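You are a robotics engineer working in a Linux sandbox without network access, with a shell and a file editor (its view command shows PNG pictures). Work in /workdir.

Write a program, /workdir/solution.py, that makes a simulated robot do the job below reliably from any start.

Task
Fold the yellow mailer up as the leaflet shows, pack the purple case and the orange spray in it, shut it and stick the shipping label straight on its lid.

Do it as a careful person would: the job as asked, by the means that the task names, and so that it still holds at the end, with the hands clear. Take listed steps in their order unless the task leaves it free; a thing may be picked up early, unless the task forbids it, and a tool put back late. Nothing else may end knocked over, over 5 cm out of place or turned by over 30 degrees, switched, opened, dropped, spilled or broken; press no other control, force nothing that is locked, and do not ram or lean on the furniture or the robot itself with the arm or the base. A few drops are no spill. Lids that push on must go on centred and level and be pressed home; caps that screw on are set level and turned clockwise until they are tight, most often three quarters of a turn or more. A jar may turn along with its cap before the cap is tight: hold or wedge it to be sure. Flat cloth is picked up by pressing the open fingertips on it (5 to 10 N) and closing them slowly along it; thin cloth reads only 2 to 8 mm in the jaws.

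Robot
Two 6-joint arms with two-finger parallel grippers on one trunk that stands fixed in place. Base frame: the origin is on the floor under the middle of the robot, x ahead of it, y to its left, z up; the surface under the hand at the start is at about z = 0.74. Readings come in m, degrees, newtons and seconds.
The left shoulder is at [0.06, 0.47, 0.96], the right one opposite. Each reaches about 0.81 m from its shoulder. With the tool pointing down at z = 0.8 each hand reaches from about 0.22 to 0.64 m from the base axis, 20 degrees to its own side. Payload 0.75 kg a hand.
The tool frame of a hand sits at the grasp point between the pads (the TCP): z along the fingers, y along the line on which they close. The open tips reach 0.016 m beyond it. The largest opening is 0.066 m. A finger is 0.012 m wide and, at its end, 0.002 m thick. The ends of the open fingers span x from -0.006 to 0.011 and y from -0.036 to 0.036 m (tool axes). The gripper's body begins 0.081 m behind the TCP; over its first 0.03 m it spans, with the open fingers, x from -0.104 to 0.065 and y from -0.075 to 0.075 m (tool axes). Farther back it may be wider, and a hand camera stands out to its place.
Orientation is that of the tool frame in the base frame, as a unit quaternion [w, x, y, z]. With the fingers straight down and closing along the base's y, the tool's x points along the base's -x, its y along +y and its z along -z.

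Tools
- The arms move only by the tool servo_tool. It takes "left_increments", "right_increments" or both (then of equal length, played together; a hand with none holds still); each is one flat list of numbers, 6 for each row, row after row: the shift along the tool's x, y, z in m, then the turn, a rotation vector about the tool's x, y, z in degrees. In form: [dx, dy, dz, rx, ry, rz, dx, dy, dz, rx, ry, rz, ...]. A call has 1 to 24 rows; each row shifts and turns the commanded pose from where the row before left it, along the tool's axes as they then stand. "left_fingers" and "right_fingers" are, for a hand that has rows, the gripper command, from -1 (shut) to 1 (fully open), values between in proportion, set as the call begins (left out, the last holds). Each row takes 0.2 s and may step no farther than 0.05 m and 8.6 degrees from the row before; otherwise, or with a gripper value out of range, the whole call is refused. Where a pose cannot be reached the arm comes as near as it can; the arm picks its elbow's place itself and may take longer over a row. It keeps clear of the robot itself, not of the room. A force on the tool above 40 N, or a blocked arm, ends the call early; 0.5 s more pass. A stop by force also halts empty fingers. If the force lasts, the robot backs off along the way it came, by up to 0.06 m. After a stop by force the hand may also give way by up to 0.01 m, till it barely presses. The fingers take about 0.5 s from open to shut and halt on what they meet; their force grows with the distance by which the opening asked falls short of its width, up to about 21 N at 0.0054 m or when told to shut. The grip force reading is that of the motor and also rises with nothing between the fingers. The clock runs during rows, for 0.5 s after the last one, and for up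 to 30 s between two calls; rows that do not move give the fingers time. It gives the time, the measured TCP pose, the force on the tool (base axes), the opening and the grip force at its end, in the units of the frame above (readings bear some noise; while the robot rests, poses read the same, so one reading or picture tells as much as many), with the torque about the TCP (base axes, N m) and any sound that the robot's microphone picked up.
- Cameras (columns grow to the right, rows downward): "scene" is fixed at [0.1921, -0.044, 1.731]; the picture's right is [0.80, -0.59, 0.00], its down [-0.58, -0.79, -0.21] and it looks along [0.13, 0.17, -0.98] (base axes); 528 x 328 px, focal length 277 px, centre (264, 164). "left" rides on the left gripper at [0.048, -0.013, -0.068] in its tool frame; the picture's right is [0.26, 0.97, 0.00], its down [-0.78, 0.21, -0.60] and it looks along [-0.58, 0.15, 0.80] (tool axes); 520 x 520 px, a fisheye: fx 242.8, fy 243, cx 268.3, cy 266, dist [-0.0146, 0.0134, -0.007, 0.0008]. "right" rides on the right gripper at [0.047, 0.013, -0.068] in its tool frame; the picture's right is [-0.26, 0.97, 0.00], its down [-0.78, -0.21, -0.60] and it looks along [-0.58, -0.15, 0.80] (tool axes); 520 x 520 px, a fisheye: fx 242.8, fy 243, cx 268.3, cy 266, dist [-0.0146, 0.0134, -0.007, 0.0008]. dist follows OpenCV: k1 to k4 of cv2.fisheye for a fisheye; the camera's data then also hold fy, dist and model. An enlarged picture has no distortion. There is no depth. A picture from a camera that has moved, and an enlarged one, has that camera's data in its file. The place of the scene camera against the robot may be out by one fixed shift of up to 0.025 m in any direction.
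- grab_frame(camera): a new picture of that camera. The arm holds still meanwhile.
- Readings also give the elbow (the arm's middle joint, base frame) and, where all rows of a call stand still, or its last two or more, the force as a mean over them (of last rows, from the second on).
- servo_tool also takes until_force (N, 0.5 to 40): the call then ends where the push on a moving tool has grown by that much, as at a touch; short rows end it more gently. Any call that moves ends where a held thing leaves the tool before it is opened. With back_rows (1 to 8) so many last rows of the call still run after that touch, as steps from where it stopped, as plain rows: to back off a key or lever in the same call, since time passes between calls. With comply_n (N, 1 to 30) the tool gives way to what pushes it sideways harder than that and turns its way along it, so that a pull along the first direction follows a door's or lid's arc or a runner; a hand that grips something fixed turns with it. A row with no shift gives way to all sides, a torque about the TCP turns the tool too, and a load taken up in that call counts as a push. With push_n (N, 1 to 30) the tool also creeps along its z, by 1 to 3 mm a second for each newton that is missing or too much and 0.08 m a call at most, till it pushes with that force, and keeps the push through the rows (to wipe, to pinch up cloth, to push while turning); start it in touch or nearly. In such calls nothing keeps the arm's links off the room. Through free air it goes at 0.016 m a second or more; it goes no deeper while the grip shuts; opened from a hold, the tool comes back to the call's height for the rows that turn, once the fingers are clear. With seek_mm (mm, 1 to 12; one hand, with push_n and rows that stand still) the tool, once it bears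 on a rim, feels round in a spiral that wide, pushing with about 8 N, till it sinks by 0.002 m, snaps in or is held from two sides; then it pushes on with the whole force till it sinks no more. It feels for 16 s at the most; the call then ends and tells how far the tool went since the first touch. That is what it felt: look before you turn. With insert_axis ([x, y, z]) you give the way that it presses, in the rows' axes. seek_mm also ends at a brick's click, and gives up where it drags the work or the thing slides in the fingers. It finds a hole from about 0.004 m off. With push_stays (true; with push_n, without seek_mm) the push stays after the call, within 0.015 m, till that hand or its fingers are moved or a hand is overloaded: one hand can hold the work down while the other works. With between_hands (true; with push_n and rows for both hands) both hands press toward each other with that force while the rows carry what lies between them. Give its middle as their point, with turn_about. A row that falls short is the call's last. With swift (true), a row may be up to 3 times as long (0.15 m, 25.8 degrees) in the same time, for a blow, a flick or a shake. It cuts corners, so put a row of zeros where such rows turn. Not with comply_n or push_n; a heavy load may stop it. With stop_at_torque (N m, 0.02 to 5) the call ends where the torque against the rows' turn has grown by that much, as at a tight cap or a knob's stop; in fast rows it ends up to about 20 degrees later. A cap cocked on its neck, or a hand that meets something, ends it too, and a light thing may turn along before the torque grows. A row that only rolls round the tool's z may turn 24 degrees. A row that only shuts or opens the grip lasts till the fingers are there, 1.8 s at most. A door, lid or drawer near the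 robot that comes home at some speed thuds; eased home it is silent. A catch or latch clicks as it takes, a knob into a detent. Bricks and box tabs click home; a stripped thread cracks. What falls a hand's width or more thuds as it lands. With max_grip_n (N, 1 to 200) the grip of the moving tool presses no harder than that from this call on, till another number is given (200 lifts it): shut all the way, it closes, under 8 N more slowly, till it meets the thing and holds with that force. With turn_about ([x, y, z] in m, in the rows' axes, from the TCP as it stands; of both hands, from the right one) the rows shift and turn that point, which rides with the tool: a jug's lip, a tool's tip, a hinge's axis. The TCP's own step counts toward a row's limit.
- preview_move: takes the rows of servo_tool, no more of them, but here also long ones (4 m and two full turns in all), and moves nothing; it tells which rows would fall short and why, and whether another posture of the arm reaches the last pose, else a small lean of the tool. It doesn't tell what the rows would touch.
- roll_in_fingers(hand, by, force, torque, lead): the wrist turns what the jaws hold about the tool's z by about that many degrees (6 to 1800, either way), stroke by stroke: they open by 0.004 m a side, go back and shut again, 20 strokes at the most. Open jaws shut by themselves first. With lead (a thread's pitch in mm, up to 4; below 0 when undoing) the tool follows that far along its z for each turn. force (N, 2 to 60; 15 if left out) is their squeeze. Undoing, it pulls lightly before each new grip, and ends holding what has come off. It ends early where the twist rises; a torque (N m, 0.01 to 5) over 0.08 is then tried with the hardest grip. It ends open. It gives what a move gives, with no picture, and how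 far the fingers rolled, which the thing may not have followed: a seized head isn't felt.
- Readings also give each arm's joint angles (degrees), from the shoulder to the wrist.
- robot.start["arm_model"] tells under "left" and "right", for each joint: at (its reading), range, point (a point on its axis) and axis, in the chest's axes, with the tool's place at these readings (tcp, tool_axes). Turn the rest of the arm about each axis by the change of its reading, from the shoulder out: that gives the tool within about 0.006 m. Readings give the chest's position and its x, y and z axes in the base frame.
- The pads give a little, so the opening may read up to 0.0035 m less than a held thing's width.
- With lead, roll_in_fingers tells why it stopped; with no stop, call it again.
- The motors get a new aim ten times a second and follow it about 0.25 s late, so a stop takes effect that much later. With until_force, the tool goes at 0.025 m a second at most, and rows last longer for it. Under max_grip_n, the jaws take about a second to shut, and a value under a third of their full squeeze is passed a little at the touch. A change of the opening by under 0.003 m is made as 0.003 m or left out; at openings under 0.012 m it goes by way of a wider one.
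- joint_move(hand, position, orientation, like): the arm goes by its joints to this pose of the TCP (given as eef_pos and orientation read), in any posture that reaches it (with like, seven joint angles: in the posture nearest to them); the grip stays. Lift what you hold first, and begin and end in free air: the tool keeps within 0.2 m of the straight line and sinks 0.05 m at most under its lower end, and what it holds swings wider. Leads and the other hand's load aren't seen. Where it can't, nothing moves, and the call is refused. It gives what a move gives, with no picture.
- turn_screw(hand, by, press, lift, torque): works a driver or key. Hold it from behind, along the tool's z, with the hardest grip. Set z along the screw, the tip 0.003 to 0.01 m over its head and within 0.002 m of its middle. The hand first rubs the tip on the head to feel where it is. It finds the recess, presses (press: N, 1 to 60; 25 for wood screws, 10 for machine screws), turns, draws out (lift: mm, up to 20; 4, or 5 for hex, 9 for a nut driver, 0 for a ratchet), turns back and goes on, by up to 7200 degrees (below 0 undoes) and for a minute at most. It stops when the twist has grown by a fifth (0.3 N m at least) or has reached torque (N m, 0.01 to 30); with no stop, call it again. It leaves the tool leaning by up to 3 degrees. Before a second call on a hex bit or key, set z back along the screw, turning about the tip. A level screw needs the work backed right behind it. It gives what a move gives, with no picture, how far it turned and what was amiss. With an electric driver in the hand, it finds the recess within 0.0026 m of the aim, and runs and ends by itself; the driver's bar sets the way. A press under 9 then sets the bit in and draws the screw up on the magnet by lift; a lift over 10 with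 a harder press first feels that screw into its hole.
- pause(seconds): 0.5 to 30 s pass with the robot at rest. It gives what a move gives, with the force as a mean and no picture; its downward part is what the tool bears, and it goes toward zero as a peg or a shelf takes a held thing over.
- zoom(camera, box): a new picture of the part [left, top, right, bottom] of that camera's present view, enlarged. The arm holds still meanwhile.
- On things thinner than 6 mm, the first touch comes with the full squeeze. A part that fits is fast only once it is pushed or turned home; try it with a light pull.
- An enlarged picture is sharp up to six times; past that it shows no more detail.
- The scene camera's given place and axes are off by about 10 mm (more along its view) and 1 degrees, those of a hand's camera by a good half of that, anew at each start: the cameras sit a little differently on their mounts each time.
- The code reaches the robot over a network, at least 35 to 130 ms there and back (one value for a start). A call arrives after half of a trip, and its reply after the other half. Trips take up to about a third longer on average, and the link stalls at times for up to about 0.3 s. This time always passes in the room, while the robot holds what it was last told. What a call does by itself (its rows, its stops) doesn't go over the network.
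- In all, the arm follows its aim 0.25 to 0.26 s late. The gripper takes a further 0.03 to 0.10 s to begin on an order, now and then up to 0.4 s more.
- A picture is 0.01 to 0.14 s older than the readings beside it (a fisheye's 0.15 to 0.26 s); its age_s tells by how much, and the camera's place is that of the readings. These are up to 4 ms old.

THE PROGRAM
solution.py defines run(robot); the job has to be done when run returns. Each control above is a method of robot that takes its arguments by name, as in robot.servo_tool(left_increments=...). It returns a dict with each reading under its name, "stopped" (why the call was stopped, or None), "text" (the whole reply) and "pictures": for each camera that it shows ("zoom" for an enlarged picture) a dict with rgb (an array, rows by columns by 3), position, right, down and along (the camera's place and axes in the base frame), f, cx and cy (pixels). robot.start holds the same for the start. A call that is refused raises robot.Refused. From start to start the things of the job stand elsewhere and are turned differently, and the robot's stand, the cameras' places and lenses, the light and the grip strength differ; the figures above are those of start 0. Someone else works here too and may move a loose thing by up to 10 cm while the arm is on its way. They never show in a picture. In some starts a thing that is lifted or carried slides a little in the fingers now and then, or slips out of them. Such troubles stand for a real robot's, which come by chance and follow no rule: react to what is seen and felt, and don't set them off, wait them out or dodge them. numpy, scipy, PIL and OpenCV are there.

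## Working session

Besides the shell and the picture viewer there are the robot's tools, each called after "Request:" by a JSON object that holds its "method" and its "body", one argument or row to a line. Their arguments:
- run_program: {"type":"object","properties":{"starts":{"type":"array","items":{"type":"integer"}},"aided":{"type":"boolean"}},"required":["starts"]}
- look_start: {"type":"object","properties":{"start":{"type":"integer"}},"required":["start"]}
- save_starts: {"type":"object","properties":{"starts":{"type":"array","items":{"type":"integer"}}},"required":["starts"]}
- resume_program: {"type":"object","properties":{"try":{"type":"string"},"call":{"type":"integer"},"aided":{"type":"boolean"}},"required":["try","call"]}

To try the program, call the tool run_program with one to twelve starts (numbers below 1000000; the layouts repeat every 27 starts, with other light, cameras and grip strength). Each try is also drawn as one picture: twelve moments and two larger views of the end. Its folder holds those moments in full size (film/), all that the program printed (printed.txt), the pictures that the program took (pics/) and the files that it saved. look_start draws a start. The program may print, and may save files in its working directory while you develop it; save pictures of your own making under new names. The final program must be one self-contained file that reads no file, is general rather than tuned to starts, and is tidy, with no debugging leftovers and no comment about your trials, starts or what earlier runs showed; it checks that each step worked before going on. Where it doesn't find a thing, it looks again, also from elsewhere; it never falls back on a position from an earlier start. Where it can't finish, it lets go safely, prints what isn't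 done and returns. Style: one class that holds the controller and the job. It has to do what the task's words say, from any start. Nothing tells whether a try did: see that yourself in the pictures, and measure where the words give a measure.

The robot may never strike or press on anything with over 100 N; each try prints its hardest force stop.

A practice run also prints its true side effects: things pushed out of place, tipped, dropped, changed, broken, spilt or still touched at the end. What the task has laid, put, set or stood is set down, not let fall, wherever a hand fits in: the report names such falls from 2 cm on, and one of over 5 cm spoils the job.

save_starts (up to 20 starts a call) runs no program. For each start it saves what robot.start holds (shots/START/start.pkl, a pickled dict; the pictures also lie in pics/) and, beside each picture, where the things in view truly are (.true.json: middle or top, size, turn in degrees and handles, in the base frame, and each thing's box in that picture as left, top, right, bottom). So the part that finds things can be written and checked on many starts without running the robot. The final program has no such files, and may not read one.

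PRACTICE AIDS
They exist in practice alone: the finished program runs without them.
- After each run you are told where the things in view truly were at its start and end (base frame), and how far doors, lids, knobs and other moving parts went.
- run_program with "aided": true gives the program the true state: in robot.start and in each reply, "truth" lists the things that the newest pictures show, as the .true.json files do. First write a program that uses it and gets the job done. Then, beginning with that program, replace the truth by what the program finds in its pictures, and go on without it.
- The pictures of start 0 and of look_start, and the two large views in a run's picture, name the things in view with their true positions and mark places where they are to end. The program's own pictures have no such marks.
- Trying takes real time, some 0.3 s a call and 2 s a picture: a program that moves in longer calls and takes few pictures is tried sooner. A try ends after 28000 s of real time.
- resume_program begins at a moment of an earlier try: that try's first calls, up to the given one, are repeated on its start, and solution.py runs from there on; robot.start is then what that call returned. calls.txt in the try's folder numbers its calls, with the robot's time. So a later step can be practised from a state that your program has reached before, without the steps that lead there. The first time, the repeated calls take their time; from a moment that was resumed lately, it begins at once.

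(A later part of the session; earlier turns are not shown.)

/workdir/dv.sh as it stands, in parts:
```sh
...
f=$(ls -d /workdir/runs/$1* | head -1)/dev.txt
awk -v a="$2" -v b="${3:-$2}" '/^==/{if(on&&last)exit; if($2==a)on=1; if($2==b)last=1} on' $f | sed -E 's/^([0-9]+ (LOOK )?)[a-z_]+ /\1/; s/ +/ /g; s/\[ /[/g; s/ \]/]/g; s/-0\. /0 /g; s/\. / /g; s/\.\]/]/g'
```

Request:
{"method": "run_program", "body": {
  "starts": [29,27,28,30,31,34],
  "aided": true
}}

```text
start 29: the program ran to its end; ended at 973 s after 513 calls; force stops 0; side effects: none; picture: runs/086_start29/film.png
truly, at the start (base frame, m): yellow mailer middle [0.3, 0.076, 0.749], turned -90.0 degrees; purple case middle [0.307, 0.372, 0.759], turned -17.0 degrees; yellow mailer inside top [0.304, 0.076, 0.751], turned -90.0 degrees; orange spray middle [0.541, 0.451, 0.765], turned -10.0 degrees; shipping label middle [0.41, -0.236, 0.823], turned -90.0 degrees; yellow mailer left inner wall middle [0.3, 0.265, 0.749], turned to -0.0 degrees (shut 90.0, open 0.0); yellow mailer left wall top middle [0.3, 0.231, 0.749], turned to -0.0 degrees (shut 90.0, open 0.0); yellow mailer right outer wall middle [0.3, -0.044, 0.749], turned to 0.0 degrees (shut 90.0, open 0.0); yellow mailer right wall top middle [0.3, -0.079, 0.749], turned to -0.0 degrees (shut 90.0, open 0.0); yellow mailer right front ear middle [0.211, -0.035, 0.749], turned to -0.0 degrees (shut 90.0, open 0.0); yellow mailer left back ear middle [0.389, 0.187, 0.749], turned to 0.0 degrees (shut 90.0, open 0.0); yellow mailer right inner wall middle [0.3, -0.113, 0.749], turned to -0.0 degrees (shut 90.0, open 0.0); yellow mailer left outer wall middle [0.3, 0.196, 0.749], turned to 0.0 degrees (shut 90.0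, open 0.0); yellow mailer right back ear middle [0.389, -0.035, 0.749], turned to 0.0 degrees (shut 90.0, open 0.0); yellow mailer front wall middle [0.21, 0.076, 0.749], turned to 0.0 degrees (shut 90.0, open 0.0); yellow mailer back wall middle [0.391, 0.076, 0.749], turned to -0.0 degrees (shut 90.0, open 0.0)
truly, at the end (base frame, m): yellow mailer inside top [0.395, 0.084, 0.751], turned -89.0 degrees; shipping label middle [0.393, 0.064, 0.812], turned -89.0 degrees; yellow mailer right wall top middle [0.393, -0.001, 0.813], turned to 85.6 degrees (shut 90.0, open 0.0); yellow mailer left wall top middle [0.39, 0.169, 0.813], turned to 81.8 degrees (shut 90.0, open 0.0); yellow mailer right outer wall middle [0.393, -0.004, 0.781], turned to 89.6 degrees (shut 90.0, open 0.0); yellow mailer right lid wing middle [0.394, 0.009, 0.787], turned to 93.8 degrees (shut 90.0, open 0.0); yellow mailer right inner wall middle [0.393, 0.003, 0.782], turned to 93.8 degrees (shut 90.0, open 0.0); yellow mailer left outer wall middle [0.39, 0.173, 0.781], turned to 89.6 degrees (shut 90.0, open 0.0); yellow mailer left inner wall middle [0.39, 0.166, 0.782], turned to 97.5 degrees (shut 90.0, open 0.0); yellow mailer left lid wing middle [0.391, 0.159, 0.787], turned to 96.0 degrees (shut 90.0, open 0.0); yellow mailer lid middle [0.392, 0.084, 0.81], turned to 91.5 degrees (shut 90.0, open 0.0); yellow mailer front wall middle [0.332, 0.083, 0.781], turned to 89.6 degrees (shut 90.0, open 0.0); yellow mailer tuck flap middle [0.335, 0.083, 0.78], turned to 88.1 degrees (shut 90.0, open 0.0); yellow mailer back wall middle [0.45, 0.085, 0.781], turned to 90.8 degrees (shut 90.0, open 0.0); packing board middle [0.394, 0.076, 0.744], turned -90.0 degrees; label feeder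 middle [0.455, -0.236, 0.785], turned -90.0 degrees
truly, parts that move: yellow mailer left inner wall turns from 90 (shut) to 0 (open) degrees: -0 at the start, -0 to 110.9 on the way, 97.5 at the end; yellow mailer left wall top turns from 90 (shut) to 0 (open) degrees: -0 at the start, -0 to 99.7 on the way, 81.8 at the end; yellow mailer right outer wall turns from 90 (shut) to 0 (open) degrees: 0 at the start, -0.1 to 90.5 on the way, 89.6 at the end; yellow mailer right wall top turns from 90 (shut) to 0 (open) degrees: -0 at the start, -0 to 99.6 on the way, 85.6 at the end; yellow mailer right front ear turns from 90 (shut) to 0 (open) degrees: -0 at the start, -50.8 to 140.6 on the way, 89.5 at the end; yellow mailer left back ear turns from 90 (shut) to 0 (open) degrees: 0 at the start, -23.3 to 139.1 on the way, 89.5 at the end; yellow mailer right inner wall turns from 90 (shut) to 0 (open) degrees: -0 at the start, -0 to 109.7 on the way, 93.8 at the end; yellow mailer left outer wall turns from 90 (shut) to 0 (open) degrees: 0 at the start, -0.1 to 90.4 on the way, 89.6 at the end
The mailer is folded, packed, shut and labelled.

start 27: the program ran to its end; ended at 1210 s after 597 calls; force stops 0; side effects: none; picture: runs/086_start27/film.png
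truly, at the start (base frame, m): yellow mailer middle [0.3, 0.076, 0.749], turned -90.0 degrees; purple case middle [0.306, 0.376, 0.759], turned -174.0 degrees; yellow mailer inside top [0.304, 0.076, 0.751], turned -90.0 degrees; orange spray middle [0.539, 0.348, 0.765], turned -96.0 degrees; shipping label middle [0.41, -0.236, 0.823], turned -90.0 degrees; yellow mailer right back ear middle [0.389, -0.035, 0.749], turned to 0.0 degrees (shut 90.0, open 0.0); yellow mailer right outer wall middle [0.3, -0.044, 0.749], turned to 0.0 degrees (shut 90.0, open 0.0); yellow mailer back wall middle [0.391, 0.076, 0.749], turned to -0.0 degrees (shut 90.0, open 0.0); packing board middle [0.392, 0.076, 0.744], turned -90.0 degrees; yellow mailer right wall top middle [0.3, -0.079, 0.749], turned to -0.0 degrees (shut 90.0, open 0.0); yellow mailer right inner wall middle [0.3, -0.113, 0.749], turned to -0.0 degrees (shut 90.0, open 0.0); yellow mailer right lid wing middle [0.48, -0.024, 0.749], turned to 0.0 degrees (shut 90.0, open 0.0); yellow mailer right front ear middle [0.211, -0.035, 0.749], turned to -0.0 degrees (shut 90.0, open 0.0); yellow mailer lid middle [0.479, 0.076, 0.749], turned to 0.0 degrees (shut 90.0, open 0.0); yellow mailer front wall middle [0.21, 0.076, 0.749], turned to 0.0 degrees (shut 90.0, open 0.0); yellow mailer left back ear middle [0.389, 0.187, 0.749], turned to 0.0 degrees (shut 90.0, open 0.0)
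truly, at the end (base frame, m): yellow mailer inside top [0.397, 0.084, 0.751], turned -89.0 degrees; shipping label middle [0.394, 0.065, 0.812], turned -89.0 degrees; yellow mailer right wall top middle [0.395, -0.001, 0.813], turned to 81.6 degrees (shut 90.0, open 0.0); yellow mailer left wall top middle [0.391, 0.169, 0.813], turned to 88.8 degrees (shut 90.0, open 0.0); yellow mailer right outer wall middle [0.395, -0.005, 0.781], turned to 89.6 degrees (shut 90.0, open 0.0); yellow mailer right lid wing middle [0.396, 0.009, 0.787], turned to 96.1 degrees (shut 90.0, open 0.0); yellow mailer right inner wall middle [0.395, 0.002, 0.782], turned to 97.7 degrees (shut 90.0, open 0.0); yellow mailer left outer wall middle [0.391, 0.172, 0.781], turned to 89.6 degrees (shut 90.0, open 0.0); yellow mailer left lid wing middle [0.392, 0.16, 0.787], turned to 93.1 degrees (shut 90.0, open 0.0); yellow mailer left inner wall middle [0.391, 0.165, 0.782], turned to 90.5 degrees (shut 90.0, open 0.0); yellow mailer lid middle [0.394, 0.084, 0.81], turned to 91.5 degrees (shut 90.0, open 0.0); yellow mailer front wall middle [0.334, 0.082, 0.781], turned to 89.4 degrees (shut 90.0, open 0.0); yellow mailer tuck flap middle [0.337, 0.082, 0.78], turned to 88.1 degrees (shut 90.0, open 0.0); label feeder middle [0.45, -0.242, 0.785], turned -85.0 degrees; yellow mailer back wall middle [0.452, 0.085, 0.781], turned to 90.8 degrees (shut 90.0, open 0.0); packing board middle [0.393, 0.076, 0.744], turned -90.0 degrees
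truly, parts that move: yellow mailer right back ear turns from 90 (shut) to 0 (open) degrees: 0 at the start, -22.6 to 139.1 on the way, 89.5 at the end; yellow mailer right outer wall turns from 90 (shut) to 0 (open) degrees: 0 at the start, -0.7 to 90.5 on the way, 89.6 at the end; yellow mailer back wall turns from 90 (shut) to 0 (open) degrees: -0 at the start, -0 to 145.9 on the way, 90.8 at the end; yellow mailer right wall top turns from 90 (shut) to 0 (open) degrees: -0 at the start, -0 to 99.7 on the way, 81.6 at the end; yellow mailer right inner wall turns from 90 (shut) to 0 (open) degrees: -0 at the start, -0 to 110.2 on the way, 97.7 at the end; yellow mailer right lid wing turns from 90 (shut) to 0 (open) degrees: 0 at the start, -1.5 to 161.7 on the way, 96.1 at the end; yellow mailer right front ear turns from 90 (shut) to 0 (open) degrees: -0 at the start, -65.8 to 142.5 on the way, 89.5 at the end; yellow mailer lid turns from 90 (shut) to 0 (open) degrees: 0 at the start, -54.4 to 91.5 on the way, 91.5 at the end
Trouble in 'raise front': INJECTED bear_on.
Trouble in 'close left side': INJECTED hold_wall.
Trouble in 'close right side': INJECTED raise_right_flap.
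Trouble in 'shut lid': INJECTED enter_tuck.
The mailer is folded, packed, shut and labelled.

start 28: the program ran to its end; ended at 1252 s after 571 calls; force stops 0; side effects: none; picture: runs/086_start28/film.png
truly, at the start (base frame, m): yellow mailer middle [0.3, 0.076, 0.749], turned -90.0 degrees; purple case middle [0.345, 0.369, 0.759], turned 180.0 degrees; yellow mailer inside top [0.304, 0.076, 0.751], turned -90.0 degrees; orange spray middle [0.531, 0.421, 0.765], turned 62.0 degrees; shipping label middle [0.41, -0.236, 0.823], turned -90.0 degrees; yellow mailer right outer wall middle [0.3, -0.044, 0.749], turned to 0.0 degrees (shut 90.0, open 0.0); yellow mailer right wall top middle [0.3, -0.079, 0.749], turned to -0.0 degrees (shut 90.0, open 0.0); yellow mailer right inner wall middle [0.3, -0.113, 0.749], turned to -0.0 degrees (shut 90.0, open 0.0); yellow mailer right front ear middle [0.211, -0.035, 0.749], turned to -0.0 degrees (shut 90.0, open 0.0); yellow mailer right back ear middle [0.389, -0.035, 0.749], turned to 0.0 degrees (shut 90.0, open 0.0); yellow mailer front wall middle [0.21, 0.076, 0.749], turned to 0.0 degrees (shut 90.0, open 0.0); yellow mailer back wall middle [0.391, 0.076, 0.749], turned to -0.0 degrees (shut 90.0, open 0.0); packing board middle [0.392, 0.076, 0.744], turned -90.0 degrees; yellow mailer left inner wall middle [0.3, 0.265, 0.749], turned to -0.0 degrees (shut 90.0, open 0.0); yellow mailer right lid wing middle [0.48, -0.024, 0.749], turned to 0.0 degrees (shut 90.0, open 0.0); yellow mailer left wall top middle [0.3, 0.231, 0.749], turned to -0.0 degrees (shut 90.0, open 0.0)
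truly, at the end (base frame, m): yellow mailer middle [0.413, 0.093, 0.749], turned -83.0 degrees; purple case middle [0.409, 0.095, 0.762], turned -174.0 degrees; orange spray middle [0.415, 0.096, 0.79], turned 6.0 degrees; shipping label middle [0.412, -0.236, 0.823], turned -90.0 degrees; yellow mailer left lid wing middle [0.402, 0.168, 0.827], turned to 94.6 degrees (shut 90.0, open 0.0); yellow mailer right lid wing middle [0.419, 0.019, 0.827], turned to 95.9 degrees (shut 90.0, open 0.0); yellow mailer left wall top middle [0.404, 0.178, 0.813], turned to 88.3 degrees (shut 90.0, open 0.0); yellow mailer right wall top middle [0.423, 0.009, 0.813], turned to 81.7 degrees (shut 90.0, open 0.0); yellow mailer left outer wall middle [0.403, 0.181, 0.781], turned to 89.6 degrees (shut 90.0, open 0.0); yellow mailer right outer wall middle [0.424, 0.005, 0.781], turned to 89.6 degrees (shut 90.0, open 0.0); yellow mailer right inner wall middle [0.423, 0.013, 0.782], turned to 97.5 degrees (shut 90.0, open 0.0); label feeder middle [0.455, -0.236, 0.785], turned -90.0 degrees; yellow mailer right front ear middle [0.391, 0.005, 0.779], turned to 89.5 degrees (shut 90.0, open 0.0); yellow mailer tuck flap middle [0.351, 0.086, 0.871], turned to 49.8 degrees (shut 90.0, open 0.0); yellow mailer lid middle [0.424, 0.095, 0.845], turned to 54.2 degrees (shut 90.0, open 0.0); yellow mailer front wall middle [0.355, 0.087, 0.781], turned to 90.8 degrees (shut 90.0, open 0.0)
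truly, parts that move: yellow mailer right outer wall turns from 90 (shut) to 0 (open) degrees: 0 at the start, -0.1 to 90.4 on the way, 89.6 at the end; yellow mailer right wall top turns from 90 (shut) to 0 (open) degrees: -0 at the start, -0 to 99.6 on the way, 81.7 at the end; yellow mailer right inner wall turns from 90 (shut) to 0 (open) degrees: -0 at the start, -0.1 to 103.7 on the way, 97.5 at the end; yellow mailer right front ear turns from 90 (shut) to 0 (open) degrees: -0 at the start, -68.1 to 142.3 on the way, 89.5 at the end; yellow mailer right back ear turns from 90 (shut) to 0 (open) degrees: 0 at the start, -24.7 to 144.3 on the way, 89.5 at the end; yellow mailer front wall turns from 90 (shut) to 0 (open) degrees: 0 at the start, 0 to 159.5 on the way, 90.8 at the end; yellow mailer back wall turns from 90 (shut) to 0 (open) degrees: -0 at the start, -0 to 146.6 on the way, 90.9 at the end; yellow mailer left inner wall turns from 90 (shut) to 0 (open) degrees: -0 at the start, -0 to 109.8 on the way, 91 at the end
Trouble in 'fold right ears': INJECTED sweep_ear.
Trouble in 'fold tuck': INJECTED fold_tuck.
Trouble in 'shut lid': INJECTED enter_tuck.
Trouble in 'shut lid': the lid is not shut.
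Trouble in 'shut lid': the lid is not shut.
Not done: shut lid, stick label

start 30: the program ran to its end; ended at 871 s after 400 calls; force stops 2, the hardest at 40 N; side effects: none; picture: runs/086_start30/film.png
truly, at the start (base frame, m): yellow mailer middle [0.3, 0.126, 0.749], turned -90.0 degrees; purple case middle [0.412, 0.466, 0.759], turned -26.0 degrees; yellow mailer inside top [0.304, 0.126, 0.751], turned -90.0 degrees; orange spray middle [0.546, 0.51, 0.765], turned -14.0 degrees; shipping label middle [0.41, -0.186, 0.823], turned -90.0 degrees; yellow mailer right outer wall middle [0.3, 0.006, 0.749], turned to 0.0 degrees (shut 90.0, open 0.0); yellow mailer right wall top middle [0.3, -0.029, 0.749], turned to -0.0 degrees (shut 90.0, open 0.0); yellow mailer right front ear middle [0.211, 0.015, 0.749], turned to -0.0 degrees (shut 90.0, open 0.0); yellow mailer right inner wall middle [0.3, -0.063, 0.749], turned to -0.0 degrees (shut 90.0, open 0.0); yellow mailer right back ear middle [0.389, 0.015, 0.749], turned to 0.0 degrees (shut 90.0, open 0.0); yellow mailer front wall middle [0.21, 0.126, 0.749], turned to 0.0 degrees (shut 90.0, open 0.0); yellow mailer back wall middle [0.391, 0.126, 0.749], turned to -0.0 degrees (shut 90.0, open 0.0); yellow mailer left inner wall middle [0.3, 0.315, 0.749], turned to -0.0 degrees (shut 90.0, open 0.0); packing board middle [0.392, 0.126, 0.744], turned -90.0 degrees; yellow mailer left wall top middle [0.3, 0.281, 0.749], turned to -0.0 degrees (shut 90.0, open 0.0); yellow mailer left outer wall middle [0.3, 0.246, 0.749], turned to 0.0 degrees (shut 90.0, open 0.0)
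truly, at the end (base frame, m): yellow mailer middle [0.395, 0.093, 0.749], turned -90.0 degrees; purple case middle [0.413, 0.466, 0.759], turned -26.0 degrees; yellow mailer inside top [0.399, 0.093, 0.751], turned -90.0 degrees; orange spray middle [0.547, 0.51, 0.765], turned -14.0 degrees; shipping label middle [0.411, -0.186, 0.823], turned -90.0 degrees; yellow mailer right lid wing middle [0.483, -0.006, 0.863], turned to -1.2 degrees (shut 90.0, open 0.0); yellow mailer left lid wing middle [0.481, 0.194, 0.863], turned to -0.0 degrees (shut 90.0, open 0.0); yellow mailer right wall top middle [0.396, -0.037, 0.799], turned to 57.6 degrees (shut 90.0, open 0.0); yellow mailer right inner wall middle [0.395, -0.007, 0.812], turned to 56.5 degrees (shut 90.0, open 0.0); yellow mailer left wall top middle [0.394, 0.178, 0.813], turned to 82.2 degrees (shut 90.0, open 0.0); label feeder middle [0.454, -0.186, 0.785], turned -90.0 degrees; yellow mailer right outer wall middle [0.396, -0.017, 0.773], turned to 47.0 degrees (shut 90.0, open 0.0); yellow mailer left outer wall middle [0.394, 0.182, 0.781], turned to 89.6 degrees (shut 90.0, open 0.0); yellow mailer left inner wall middle [0.394, 0.175, 0.782], turned to 97.1 degrees (shut 90.0, open 0.0); yellow mailer right front ear middle [0.362, 0.006, 0.78], turned to 85.4 degrees (shut 90.0, open 0.0); yellow mailer right back ear middle [0.428, 0.007, 0.78], turned to 86.6 degrees (shut 90.0, open 0.0)
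truly, parts that move: yellow mailer right outer wall turns from 90 (shut) to 0 (open) degrees: 0 at the start, -0.1 to 90.4 on the way, 47 at the end; yellow mailer right wall top turns from 90 (shut) to 0 (open) degrees: -0 at the start, -0 to 99.6 on the way, 57.6 at the end; yellow mailer right front ear turns from 90 (shut) to 0 (open) degrees: -0 at the start, -63.4 to 145 on the way, 85.4 at the end; yellow mailer right inner wall turns from 90 (shut) to 0 (open) degrees: -0 at the start, -0.1 to 109.7 on the way, 56.5 at the end; yellow mailer right back ear turns from 90 (shut) to 0 (open) degrees: 0 at the start, -23.6 to 144.8 on the way, 86.6 at the end; yellow mailer front wall turns from 90 (shut) to 0 (open) degrees: 0 at the start, 0 to 158 on the way, 88.9 at the end; yellow mailer back wall turns from 90 (shut) to 0 (open) degrees: -0 at the start, -0 to 146.2 on the way, 90.2 at the end; yellow mailer left inner wall turns from 90 (shut) to 0 (open) degrees: -0 at the start, -0 to 110.5 on the way, 97.1 at the end
Trouble in 'fold left ears': INJECTED turn_ear.
Trouble in 'close right side': INJECTED rock_side.
Trouble in 'close right side': stopped in row 10 (right hand): the force on the tool passed its limit at 40 N (the readings are from after the stop); the commanded pose is now the measured one.
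Trouble in 'close right side': stopped in row 7 (right hand): the force on the tool passed its limit at 40 N (the readings are from after the stop); the commanded pose is now the measured one.
Not done: close right side, set tray, pack case, pack spray, fold tuck, fold left wing, fold right wing, shut lid, stick label

start 31: the program ran to its end; ended at 1374 s after 680 calls; force stops 1, the hardest at 40 N; side effects: order sticker is still touched; picture: runs/086_start31/film.png
truly, at the start (base frame, m): yellow mailer middle [0.3, 0.076, 0.749], turned -90.0 degrees; purple case middle [0.411, 0.387, 0.759], turned 146.0 degrees; yellow mailer inside top [0.304, 0.076, 0.751], turned -90.0 degrees; orange spray middle [0.527, 0.39, 0.765], turned -176.0 degrees; shipping label middle [0.41, -0.236, 0.823], turned -90.0 degrees; yellow mailer right outer wall middle [0.3, -0.044, 0.749], turned to 0.0 degrees (shut 90.0, open 0.0); yellow mailer right wall top middle [0.3, -0.079, 0.749], turned to -0.0 degrees (shut 90.0, open 0.0); yellow mailer right inner wall middle [0.3, -0.113, 0.749], turned to -0.0 degrees (shut 90.0, open 0.0); yellow mailer right front ear middle [0.211, -0.035, 0.749], turned to -0.0 degrees (shut 90.0, open 0.0); yellow mailer right back ear middle [0.389, -0.035, 0.749], turned to 0.0 degrees (shut 90.0, open 0.0); yellow mailer front wall middle [0.21, 0.076, 0.749], turned to 0.0 degrees (shut 90.0, open 0.0); yellow mailer left inner wall middle [0.3, 0.265, 0.749], turned to -0.0 degrees (shut 90.0, open 0.0); yellow mailer back wall middle [0.391, 0.076, 0.749], turned to -0.0 degrees (shut 90.0, open 0.0); packing board middle [0.392, 0.076, 0.744], turned -90.0 degrees; yellow mailer left wall top middle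 [0.3, 0.231, 0.749], turned to -0.0 degrees (shut 90.0, open 0.0); yellow mailer right lid wing middle [0.48, -0.024, 0.749], turned to 0.0 degrees (shut 90.0, open 0.0)
truly, at the end (base frame, m): yellow mailer inside top [0.392, 0.102, 0.751], turned -89.0 degrees; shipping label middle [0.427, -0.098, 0.9], turned 92.0 degrees; yellow mailer left wall top middle [0.387, 0.187, 0.812], turned to 94.0 degrees (shut 90.0, open 0.0); yellow mailer right wall top middle [0.39, 0.017, 0.813], turned to 86.1 degrees (shut 90.0, open 0.0); yellow mailer left outer wall middle [0.387, 0.19, 0.781], turned to 89.6 degrees (shut 90.0, open 0.0); yellow mailer right outer wall middle [0.39, 0.013, 0.781], turned to 89.6 degrees (shut 90.0, open 0.0); yellow mailer left lid wing middle [0.388, 0.178, 0.787], turned to 92.9 degrees (shut 90.0, open 0.0); yellow mailer right lid wing middle [0.391, 0.026, 0.787], turned to 93.4 degrees (shut 90.0, open 0.0); yellow mailer left inner wall middle [0.387, 0.183, 0.781], turned to 85.4 degrees (shut 90.0, open 0.0); yellow mailer right inner wall middle [0.39, 0.02, 0.782], turned to 93.3 degrees (shut 90.0, open 0.0); label feeder middle [0.454, -0.236, 0.785], turned -90.0 degrees; yellow mailer lid middle [0.389, 0.102, 0.81], turned to 91.4 degrees (shut 90.0, open 0.0); yellow mailer back wall middle [0.447, 0.103, 0.781], turned to 90.8 degrees (shut 90.0, open 0.0); yellow mailer tuck flap middle [0.332, 0.101, 0.78], turned to 88.1 degrees (shut 90.0, open 0.0); yellow mailer front wall middle [0.329, 0.101, 0.781], turned to 89.5 degrees (shut 90.0, open 0.0); packing board middle [0.393, 0.076, 0.744], turned -90.0 degrees
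truly, parts that move: yellow mailer right outer wall turns from 90 (shut) to 0 (open) degrees: 0 at the start, -0.1 to 90.5 on the way, 89.6 at the end; yellow mailer right wall top turns from 90 (shut) to 0 (open) degrees: -0 at the start, -0 to 99.6 on the way, 86.1 at the end; yellow mailer right inner wall turns from 90 (shut) to 0 (open) degrees: -0 at the start, -0.1 to 110 on the way, 93.3 at the end; yellow mailer right front ear turns from 90 (shut) to 0 (open) degrees: -0 at the start, -70.6 to 143.4 on the way, 89.5 at the end; yellow mailer right back ear turns from 90 (shut) to 0 (open) degrees: 0 at the start, -24 to 143 on the way, 89.5 at the end; yellow mailer front wall turns from 90 (shut) to 0 (open) degrees: 0 at the start, 0 to 160.3 on the way, 89.5 at the end; yellow mailer left inner wall turns from 90 (shut) to 0 (open) degrees: -0 at the start, -0 to 110.3 on the way, 85.4 at the end; yellow mailer back wall turns from 90 (shut) to 0 (open) degrees: -0 at the start, -0 to 146.4 on the way, 90.8 at the end
Trouble in 'lean lid': INJECTED lean_lid.
Trouble in 'crease left side': INJECTED crease_left_side.
Trouble in 'close right side': INJECTED bend_over.
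Trouble in 'close right side': stopped in row 10 (right hand): the force on the tool passed its limit at 40 N (the readings are from after the stop); the commanded pose is now the measured one.
Trouble in 'shut lid': INJECTED enter_tuck.
Trouble in 'stick label': INJECTED label_in_hand.
Trouble in 'stick label': the label was not found.
Trouble in 'stick label': the label was not found.
Not done: stick label

start 34: the program ran to its end; ended at 1073 s after 538 calls; force stops 0; side effects: none; picture: runs/086_start34/film.png
truly, at the start (base frame, m): yellow mailer middle [0.3, 0.076, 0.749], turned -90.0 degrees; purple case middle [0.36, 0.369, 0.759], turned 19.0 degrees; yellow mailer inside top [0.304, 0.076, 0.751], turned -90.0 degrees; orange spray middle [0.539, 0.349, 0.765], turned -96.0 degrees; shipping label middle [0.41, -0.236, 0.823], turned -90.0 degrees; yellow mailer right outer wall middle [0.3, -0.044, 0.749], turned to 0.0 degrees (shut 90.0, open 0.0); yellow mailer right wall top middle [0.3, -0.079, 0.749], turned to -0.0 degrees (shut 90.0, open 0.0); yellow mailer right front ear middle [0.211, -0.035, 0.749], turned to -0.0 degrees (shut 90.0, open 0.0); yellow mailer right inner wall middle [0.3, -0.113, 0.749], turned to -0.0 degrees (shut 90.0, open 0.0); yellow mailer right back ear middle [0.389, -0.035, 0.749], turned to 0.0 degrees (shut 90.0, open 0.0); yellow mailer front wall middle [0.21, 0.076, 0.749], turned to 0.0 degrees (shut 90.0, open 0.0); yellow mailer back wall middle [0.391, 0.076, 0.749], turned to -0.0 degrees (shut 90.0, open 0.0); packing board middle [0.392, 0.076, 0.744], turned -90.0 degrees; yellow mailer right lid wing middle [0.48, -0.024, 0.749], turned to 0.0 degrees (shut 90.0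, open 0.0); yellow mailer lid middle [0.479, 0.076, 0.749], turned to 0.0 degrees (shut 90.0, open 0.0); yellow mailer left outer wall middle [0.3, 0.196, 0.749], turned to 0.0 degrees (shut 90.0, open 0.0)
truly, at the end (base frame, m): yellow mailer inside top [0.395, 0.089, 0.751], turned -90.0 degrees; shipping label middle [0.391, 0.069, 0.812], turned -89.0 degrees; yellow mailer right wall top middle [0.391, 0.004, 0.813], turned to 82.5 degrees (shut 90.0, open 0.0); yellow mailer left wall top middle [0.391, 0.174, 0.813], turned to 82.2 degrees (shut 90.0, open 0.0); yellow mailer right lid wing middle [0.392, 0.012, 0.787], turned to 90.3 degrees (shut 90.0, open 0.0); yellow mailer right outer wall middle [0.391, 0.001, 0.781], turned to 89.6 degrees (shut 90.0, open 0.0); yellow mailer right inner wall middle [0.391, 0.008, 0.782], turned to 96.8 degrees (shut 90.0, open 0.0); yellow mailer left outer wall middle [0.391, 0.178, 0.781], turned to 89.6 degrees (shut 90.0, open 0.0); yellow mailer left inner wall middle [0.391, 0.171, 0.782], turned to 97.1 degrees (shut 90.0, open 0.0); yellow mailer left lid wing middle [0.392, 0.164, 0.787], turned to 96.1 degrees (shut 90.0, open 0.0); yellow mailer lid middle [0.391, 0.089, 0.81], turned to 91.5 degrees (shut 90.0, open 0.0); yellow mailer front wall middle [0.331, 0.089, 0.781], turned to 89.4 degrees (shut 90.0, open 0.0); yellow mailer tuck flap middle [0.334, 0.089, 0.78], turned to 88.1 degrees (shut 90.0, open 0.0); packing board middle [0.393, 0.076, 0.744], turned -90.0 degrees; yellow mailer back wall middle [0.449, 0.089, 0.781], turned to 90.8 degrees (shut 90.0, open 0.0); label feeder middle [0.454, -0.236, 0.785], turned -90.0 degrees
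truly, parts that move: yellow mailer right outer wall turns from 90 (shut) to 0 (open) degrees: 0 at the start, -0.1 to 90.5 on the way, 89.6 at the end; yellow mailer right wall top turns from 90 (shut) to 0 (open) degrees: -0 at the start, -0 to 99.6 on the way, 82.5 at the end; yellow mailer right front ear turns from 90 (shut) to 0 (open) degrees: -0 at the start, -64.2 to 140.1 on the way, 89.5 at the end; yellow mailer right inner wall turns from 90 (shut) to 0 (open) degrees: -0 at the start, -0.1 to 109.2 on the way, 96.8 at the end; yellow mailer right back ear turns from 90 (shut) to 0 (open) degrees: 0 at the start, -22.3 to 147.4 on the way, 89.5 at the end; yellow mailer front wall turns from 90 (shut) to 0 (open) degrees: 0 at the start, 0 to 158.3 on the way, 89.4 at the end; yellow mailer back wall turns from 90 (shut) to 0 (open) degrees: -0 at the start, -0.5 to 145.8 on the way, 90.8 at the end; yellow mailer right lid wing turns from 90 (shut) to 0 (open) degrees: 0 at the start, -1.6 to 158.5 on the way, 90.3 at the end
Trouble in 'crease walls': INJECTED crease_front.
The mailer is folded, packed, shut and labelled.
```

```bash
cd /workdir && awk '/== shut_lid/{on=1} on' runs/086_start28/dev.txt | sed -E 's/^([0-9]+ (LOOK )?)[a-z_]+ /\1/; s/ +/ /g; s/\[ /[/g; s/ \]/]/g' | cut -c1-210 | head -70
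```

```text
== shut_lid from call 494
495 l[-23 147 147] e[-1 1 1]f F[1 0 4] op56.0 M[0.4 0.4 -0.1]
496 l[-22 81 86] e[0 0 0]f F[-8 5 5] op56.0 M[0.4 0.4 -0.1]
497 l[-15 81 73] e[6 -6 20] F[-7 1 25] op55.5 M[0.4 0.4 -0.1]
498 r[128 -131 158] e[1 -1 0]f F[-14 -5 5] op46.0 M[0.4 0.4 -0.1]
499 r[126 -42 157] e[-1 0 -1]f F[-16 -10 5] op46.0 M[0.4 0.4 -0.1]
500 r[44 -41 177] e[1 0 4]f F[9 6 -4] op46.2 M[0.4 0.4 -0.1] tuck=65 lid=6
501 r[-13 -37 126] e[-3 3 6]f F[8 9 -1] op46.5 M[0.4 0.4 -0.1] tuck=106 lid=44
502 r[-29 -36 100] e[-5 4 0]f F[-1 1 7] op46.7 M[0.4 0.4 -0.1] lid=61
503 r[-36 -39 84] e[0 1 0] F[0 2 6] op46.5 M[0.4 0.4 -0.1] tuck=108 lid=70
TROUBLE 503 INJECTED enter_tuck
END shut_lid 503 t1086 [394. 94. -1.] lid=70 tuck=108
504 r[-36 -39 84] e[0 0 0] F[0 3 4] op46.7 M[0.4 0.4 -0.1]
505 r[-11 -41 120] e[-1 -1 0] F[-12 -10 6] op46.7 M[1.4 0.4 0.9] lid=48
506 r[-9 -41 121] e[1 -1 0] F[-3 -4 5] op66.0 M[1.4 0.4 0.9] tuck=94
507 r[-5 -91 204] e[3 -4 -3]f F[-1 0 -7] op65.8 M[1.4 0.4 0.9] lid=39 tuck=62 B=89
508 l[-13 81 73] e[1 0 0] F[-1 0 23] op56.0 M[1.4 0.4 0.9]
509 l[-23 146 147] e[-1 0 1] F[10 -3 -5] op56.0 M[1.4 0.4 0.9]
510 l[-23 146 146] e[-1 0 0] F[1 0 0] op66.0 M[1.4 0.4 0.9]
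511 l[-22 196 231] e[0 1 0]f F[-1 -2 -8] op66.0 M[1.4 0.4 0.9]
512 l[1 195 191] e[1 -2 -1]f F[-7 4 -2] op66.0 M[1.4 0.4 0.9]
513 r[2 -199 189] e[1 -3 -2]f F[6 6 -3] op65.8 M[1.4 0.4 0.9]
516 LOOK 0.93 18.0s [394. 91.7 -0.3] err [-0.5 -0.3 -0.4] F=90 B=89 lid=39 tuck=61/62 Lfe=90/90 Lbe=90/90 Lw=95/95 Lo=89/90 Lt=57/88 Li=90/91 Rfe=90/90 Rbe=90 Rw=92/96 Ro=89/90 Rt=80/82 Ri=95/98
== shut_lid from call 516
517 l[-22 145 147] e[0 -1 2]f F[2 -1 5] op56.0 M[0.5 0.3 0.4]
518 l[-21 81 86] e[1 0 1]f F[-9 4 4] op56.0 M[0.5 0.3 0.4]
519 l[-16 81 73] e[6 -6 20] F[-7 1 25] op55.8 M[0.5 0.3 0.4]
520 r[14 -129 170] e[0 0 0]f F[1 2 3] op45.7 M[0.5 0.3 0.4]
521 r[14 -41 169] e[0 -1 -1]f F[-11 -10 1] op45.7 M[0.5 0.3 0.4]
522 r[-11 -40 153] e[0 0 -1]f F[12 10 -4] op45.7 M[0.5 0.3 0.4]
523 r[-15 -36 126] e[-5 4 6]f F[9 9 -3] op46.2 M[1.5 0.3 0.4] tuck=89 lid=55
524 r[-31 -36 100] e[-6 4 0]f F[-3 1 6] op46.2 M[1.5 0.3 0.4] lid=72
525 r[-41 -35 89] e[-5 5 5] F[-3 5 7] op46.0 M[1.5 0.3 0.4] tuck=80 lid=80 F=91
526 l[-24 184 155] e[-2 -2 0] F[-1 -1 -9] op56.0 M[10.5 1.3 6.4] tuck=72
527 r[-33 -30 94] e[7 -2 0] F[-10 -10 4] op45.7 M[12.5 3.3 6.4] tuck=62 lid=74 B=91
528 r[-42 -30 93] e[7 -2 0] F[10 10 -5] op63.8 M[12.5 3.3 6.4]
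529 r[-45 -28 74] e[7 -1 8] F[-1 -3 10] op63.8 M[12.5 3.3 6.4] tuck=51 lid=86
531 r[-46 -29 170] e[7 -1 -2] F[0 0 -6] op63.8 M[12.5 3.3 6.4] lid=53
532 r[5 -198 191] e[4 -2 -1]f F[10 9 -1] op63.8 M[12.5 3.3 6.4]
535 LOOK 0.97 3.8s [406.6 94.3 5.9] err [0.1 -0.7 -0.2] lid=52/53 tuck=52/50 Lt=54/88 Rw=92/96 Rt=75/82
TROUBLE 535 the lid is not shut
END shut_lid 535 t1161 [407. 97. 6.] lid=53 tuck=50
536 r[-30 -200 191] e[-1 -1 0] F[8 6 -2] op63.8 M[-0.1 0.7 0.2]
537 l[-14 185 160] e[1 0 1] F[3 0 -4] op56.0 M[-0.1 0.7 0.2]
538 l[-19 147 147] e[0 0 1] F[8 -3 -6] op56.0 M[1.9 -2.3 -0.8]
539 l[-19 147 147] e[0 1 1] F[0 -1 0] op66.0 M[1.9 -2.3 -0.8]
540 l[-13 195 231] e[1 0 0]f F[-1 0 -8] op66.0 M[1.9 -2.3 -0.8]
541 l[0 197 192] e[0 0 0]f F[1 1 -6] op66.0 M[1.9 -2.3 -0.8]
542 r[1 -198 190] e[1 -1 -1]f F[-12 -7 -2] op63.8 M[1.9 -2.3 -0.8]
545 LOOK 0.97 15.5s [408.8 92.2 5.6] err [0.3 0.3 0.5] F=91 B=91 lid=52 tuck=50 Lfe=90/90 Lbe=90 Lw=87/95 Lo=90/90 Lt=53/88 Li=92/91 Rfe=90/90 Rbe=90/90 Rw=91/96 Ro=89/90 Rt=72/82 Ri=96/98
== shut_lid from call 545
546 l[-23 146 146] e[-1 0 0]f F[3 0 6] op56.0 M[-0.3 -0.3 -0.5]
547 l[-22 80 86] e[0 -1 0]f F[-7 5 4] op56.0 M[-0.3 -0.3 -0.5]
548 l[-14 81 73] e[8 -6 20] F[1 -2 22] op56.0 M[-0.3 -0.3 -0.5]
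549 r[16 -129 173] e[1 0 1]f F[-11 -5 3] op45.7 M[-0.3 -0.3 -0.5]
550 r[16 -42 171] e[0 -1 -2]f F[-14 -10 1] op45.7 M[-0.3 -0.3 -0.5]
551 r[-10 -40 156] e[0 1 -1]f F[14 10 -4] op45.7 M[-0.3 -0.3 -0.5]
552 r[-14 -36 125] e[-4 3 5]f F[10 10 -2] op46.2 M[-0.3 -0.3 0.5] lid=62
553 r[-29 -37 99] e[-5 2 0]f F[-3 -1 5] op46.5 M[0.7 0.7 0.5] lid=80
554 r[-37 -37 87] e[-1 3 3] F[1 2 8] op45.7 M[0.7 0.7 0.5] lid=88 tuck=44
555 l[-22 186 157] e[0 0 2] F[11 -2 -5] op56.0 M[0.7 0.7 0.5] B=88
556 r[-36 -30 92] e[4 -2 -1] F[-10 -11 2] op45.7 M[2.7 0.7 0.5] tuck=54 lid=74 B=90
557 r[-44 -30 92] e[6 -2 0] F[11 12 -4] op63.8 M[2.7 0.7 0.5]
558 r[-46 -29 74] e[7 0 8] F[0 -3 12] op63.5 M[2.7 1.7 0.5] tuck=50 lid=86
560 r[-48 -30 172] e[4 -2 0] F[0 -1 -7] op63.8 M[2.7 1.7 0.5] lid=55
561 r[2 -199 189] e[2 -2 -2]f F[9 7 -2] op63.8 M[2.7 1.7 0.5]
564 LOOK 0.97 3.3s [411.4 93.3 6.5] err [-0.1 -0.7 0.4] lid=54 tuck=51/50 Lw=84/95 Lt=52/88 Rt=67/82
TROUBLE 564 the lid is not shut
END shut_lid 564 t1234 [412. 96. 6.]
565 r[-4 -201 190] e[0 -1 1] F[6 4 -3] op63.8 M[0.1 0.7 -0.4]
```

```bash
cd /workdir && awk '/INJECTED rock_side/{on=1} on' runs/086_start30/dev.txt | sed -E 's/^([0-9]+ (LOOK )?)[a-z_]+ /\1/; s/ +/ /g; s/\[ /[/g; s/ \]/]/g' | cut -c1-230 | head -48
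```

```text
TROUBLE 340 INJECTED rock_side
END close_right_side 340 t714 [391. 95. 1.] Ro=90 Rt=68 Rfe=90 Ri=110 Rbe=90
341 r[-5 -83 15] e[0 0 -1] F[7 12 -2] op35.9 M[3.2 2.4 1.1] Ro=89 Ri=92 Rt=70
342 r[-19 -95 121] e[1 -1 -1]f F[0 -1 -6] op35.7 M[1.2 0.4 0.1] Ri=60 Rt=56 Rfe=86
343 l[-8 86 10] e[-3 -1 -1] F[-6 6 3] op32.5 M[1.2 0.4 0.1] Li=98
344 l[-6 85 122] e[-1 -1 0]f F[-1 1 -7] op32.5 M[1.2 0.4 0.1] Ro=52
345 l[1 197 192] e[1 0 0]f F[12 -4 0] op32.5 M[1.2 0.4 0.1] Rbe=87
346 r[2 -198 191] e[1 -1 0]f F[10 10 0] op35.7 M[1.2 0.4 0.1]
349 LOOK 0.87 24.9s [388.3 89.9 0.] err [0.1 -0.7 0.2] F=90 B=90 lid=-29 tuck=0 Lfe=90/90 Lbe=90 Lw=1/-0 Lo=90/90 Lt=74/81 Li=92/98 Rfe=90/86 Rbe=90 Rw=1/-1 Ro=51/52 Rt=10/56 Ri=101/60
== close_right_side from call 349
350 l[-8 85 129] e[0 0 -1]f F[-7 6 1] op29.4 M[-0.1 0.7 -0.2]
351 l[-8 85 14] e[0 0 0]f F[3 -3 5] op29.4 M[-0.1 0.7 -0.2]
352 l[-8 85 13] e[0 0 -1] F[-2 1 7] op8.2 M[-0.1 0.7 -0.2]
353 r[-7 -287 192] e[-1 1 0]f F[12 5 -4] op0.0 M[-1.8 0.7 -0.1]
354 l[-6 86 142] e[1 1 -2]f F[-1 1 -8] op8.2 M[1.2 1.7 -0.1]
355 r[-5 -218 105] e[2 0 0]f F[-8 -6 4] op0.0 M[2.2 0.7 -0.1]
356 l[-6 85 13] e[1 0 -1] F[3 -3 10] op8.2 r[-6 -149 91] e[1 0 1] F[-7 -8 3] op0.0 M[2.2 0.7 0.9]
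357 r[-8 -84 108] e[-1 -1 1] F[-8 -11 1] op0.0 M[2.2 0.7 0.9]
360 LOOK 0.77 5.1s [392.3 90.3 0.2] err [0.1 -0.4 -0.6] Lt=72/82 Li=92/98 Rfe=90/86 Ro=51/51 Rt=30/56 Ri=87/60
361 r[-7 -63 98] e[0 0 1] F[-9 -13 1] op0.0 M[-0.1 0.4 0.6]
362 r[-8 -70 94] e[-1 0 0] F[10 15 -3] op16.0 M[-0.1 0.4 0.6]
363 r[-7 -77 92] e[-1 0 0] F[10 14 -3] op32.0 M[-0.1 0.4 0.6]
364 r[-6 -85 89] e[-1 0 0] F[9 13 -5] op47.9 M[-0.1 0.4 0.6]
365 r[-5 -73 70] e[0 3 10] F[-1 -1 15] op48.3 M[-0.1 1.4 0.6] Ri=56 Rfe=88 Rt=63
366 STOP stopped in row 10 (right hand): the force on the tool passed its limit at 40 N (the readings are from after the stop); the commanded pose is now the measured one
TROUBLE 368 stopped in row 10 (right hand): the force on the tool passed its limit at 40 N (the readings are from after the stop); the commanded pose is now the measured one
END close_right_side 368 t792 [394. 96. 1.] Ro=54 Rt=65 Rfe=108 Ri=53 Rbe=112
369 r[-1 -64 67] e[0 0 0] F[-1 -2 0] op48.3 M[0.9 3.4 0.6] Ri=53 Rfe=101 Rt=65 Rbe=103 Ro=54
370 r[-6 -77 93] e[0 1 1] F[-7 -13 0] op47.9 M[0.9 2.4 0.6] Ri=57 Rt=58 Rfe=85 Ro=47 Rbe=87
371 r[-5 -76 92] e[1 1 0] F[-9 -12 1] op32.0 M[0.9 2.4 0.6]
372 r[-6 -70 95] e[0 1 1] F[-8 -13 1] op32.0 M[0.9 2.4 0.6]
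373 r[-7 -69 95] e[0 2 1] F[-6 -9 1] op16.0 M[0.9 2.4 0.6]
374 r[-7 -63 98] e[1 0 1] F[-8 -14 1] op16.0 M[0.9 2.4 0.6]
375 r[-7 -62 98] e[1 0 1] F[-6 -10 2] op0.0 M[1.9 2.4 0.6]
377 r[-10 -288 193] e[0 1 1] F[-1 2 -7] op0.0 M[0.9 2.4 0.6]
378 r[-9 -288 194] e[1 1 2] F[4 4 -6] op24.0 M[0.9 2.4 0.6]
379 l[-7 87 14] e[1 0 1] F[-4 4 -1] op32.1 M[0.9 2.4 0.6]
380 l[-8 87 123] e[0 -1 -1]f F[-1 2 -7] op32.1 M[0.9 2.4 0.6]
381 l[0 197 192] e[0 0 1]f F[13 -4 -1] op32.1 M[0.9 2.4 0.6]
382 r[1 -195 192] e[1 2 1]f F[-9 -8 -4] op24.0 M[0.9 2.4 0.6]
385 LOOK 0.88 15.1s [393.5 91.3 0.4] err [0.3 -1.4 -0.4] F=90 B=90 lid=-29 tuck=-3 Lfe=90/90 Lbe=90 Lw=1/-0 Lo=90/90 Lt=65/82 Li=92/97 Rfe=90/85 Rbe=89 Rw=0/-1 Ro=47/47 Rt=27/58 Ri=86/57
== close_right_side from call 385
386 l[-7 85 129] e[1 0 -1]f F[-10 10 -1] op29.2 M[-0.3 1.4 0.4]
387 l[-8 85 14] e[0 0 0]f F[3 -3 4] op29.2 M[-0.3 1.4 0.4]
388 l[-8 85 14] e[0 0 0] F[1 0 9] op8.2 M[-0.3 0.4 0.4]
389 r[-31 -205 79] e[0 1 2]f F[3 3 3] op47.9 M[-0.3 0.4 0.4]
390 STOP stopped in row 7 (right hand): the force on the tool passed its limit at 40 N (the readings are from after the stop); the commanded pose is now the measured one
TROUBLE 392 stopped in row 7 (right hand): the force on the tool passed its limit at 40 N (the readings are from after the stop); the commanded pose is now the measured one
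```

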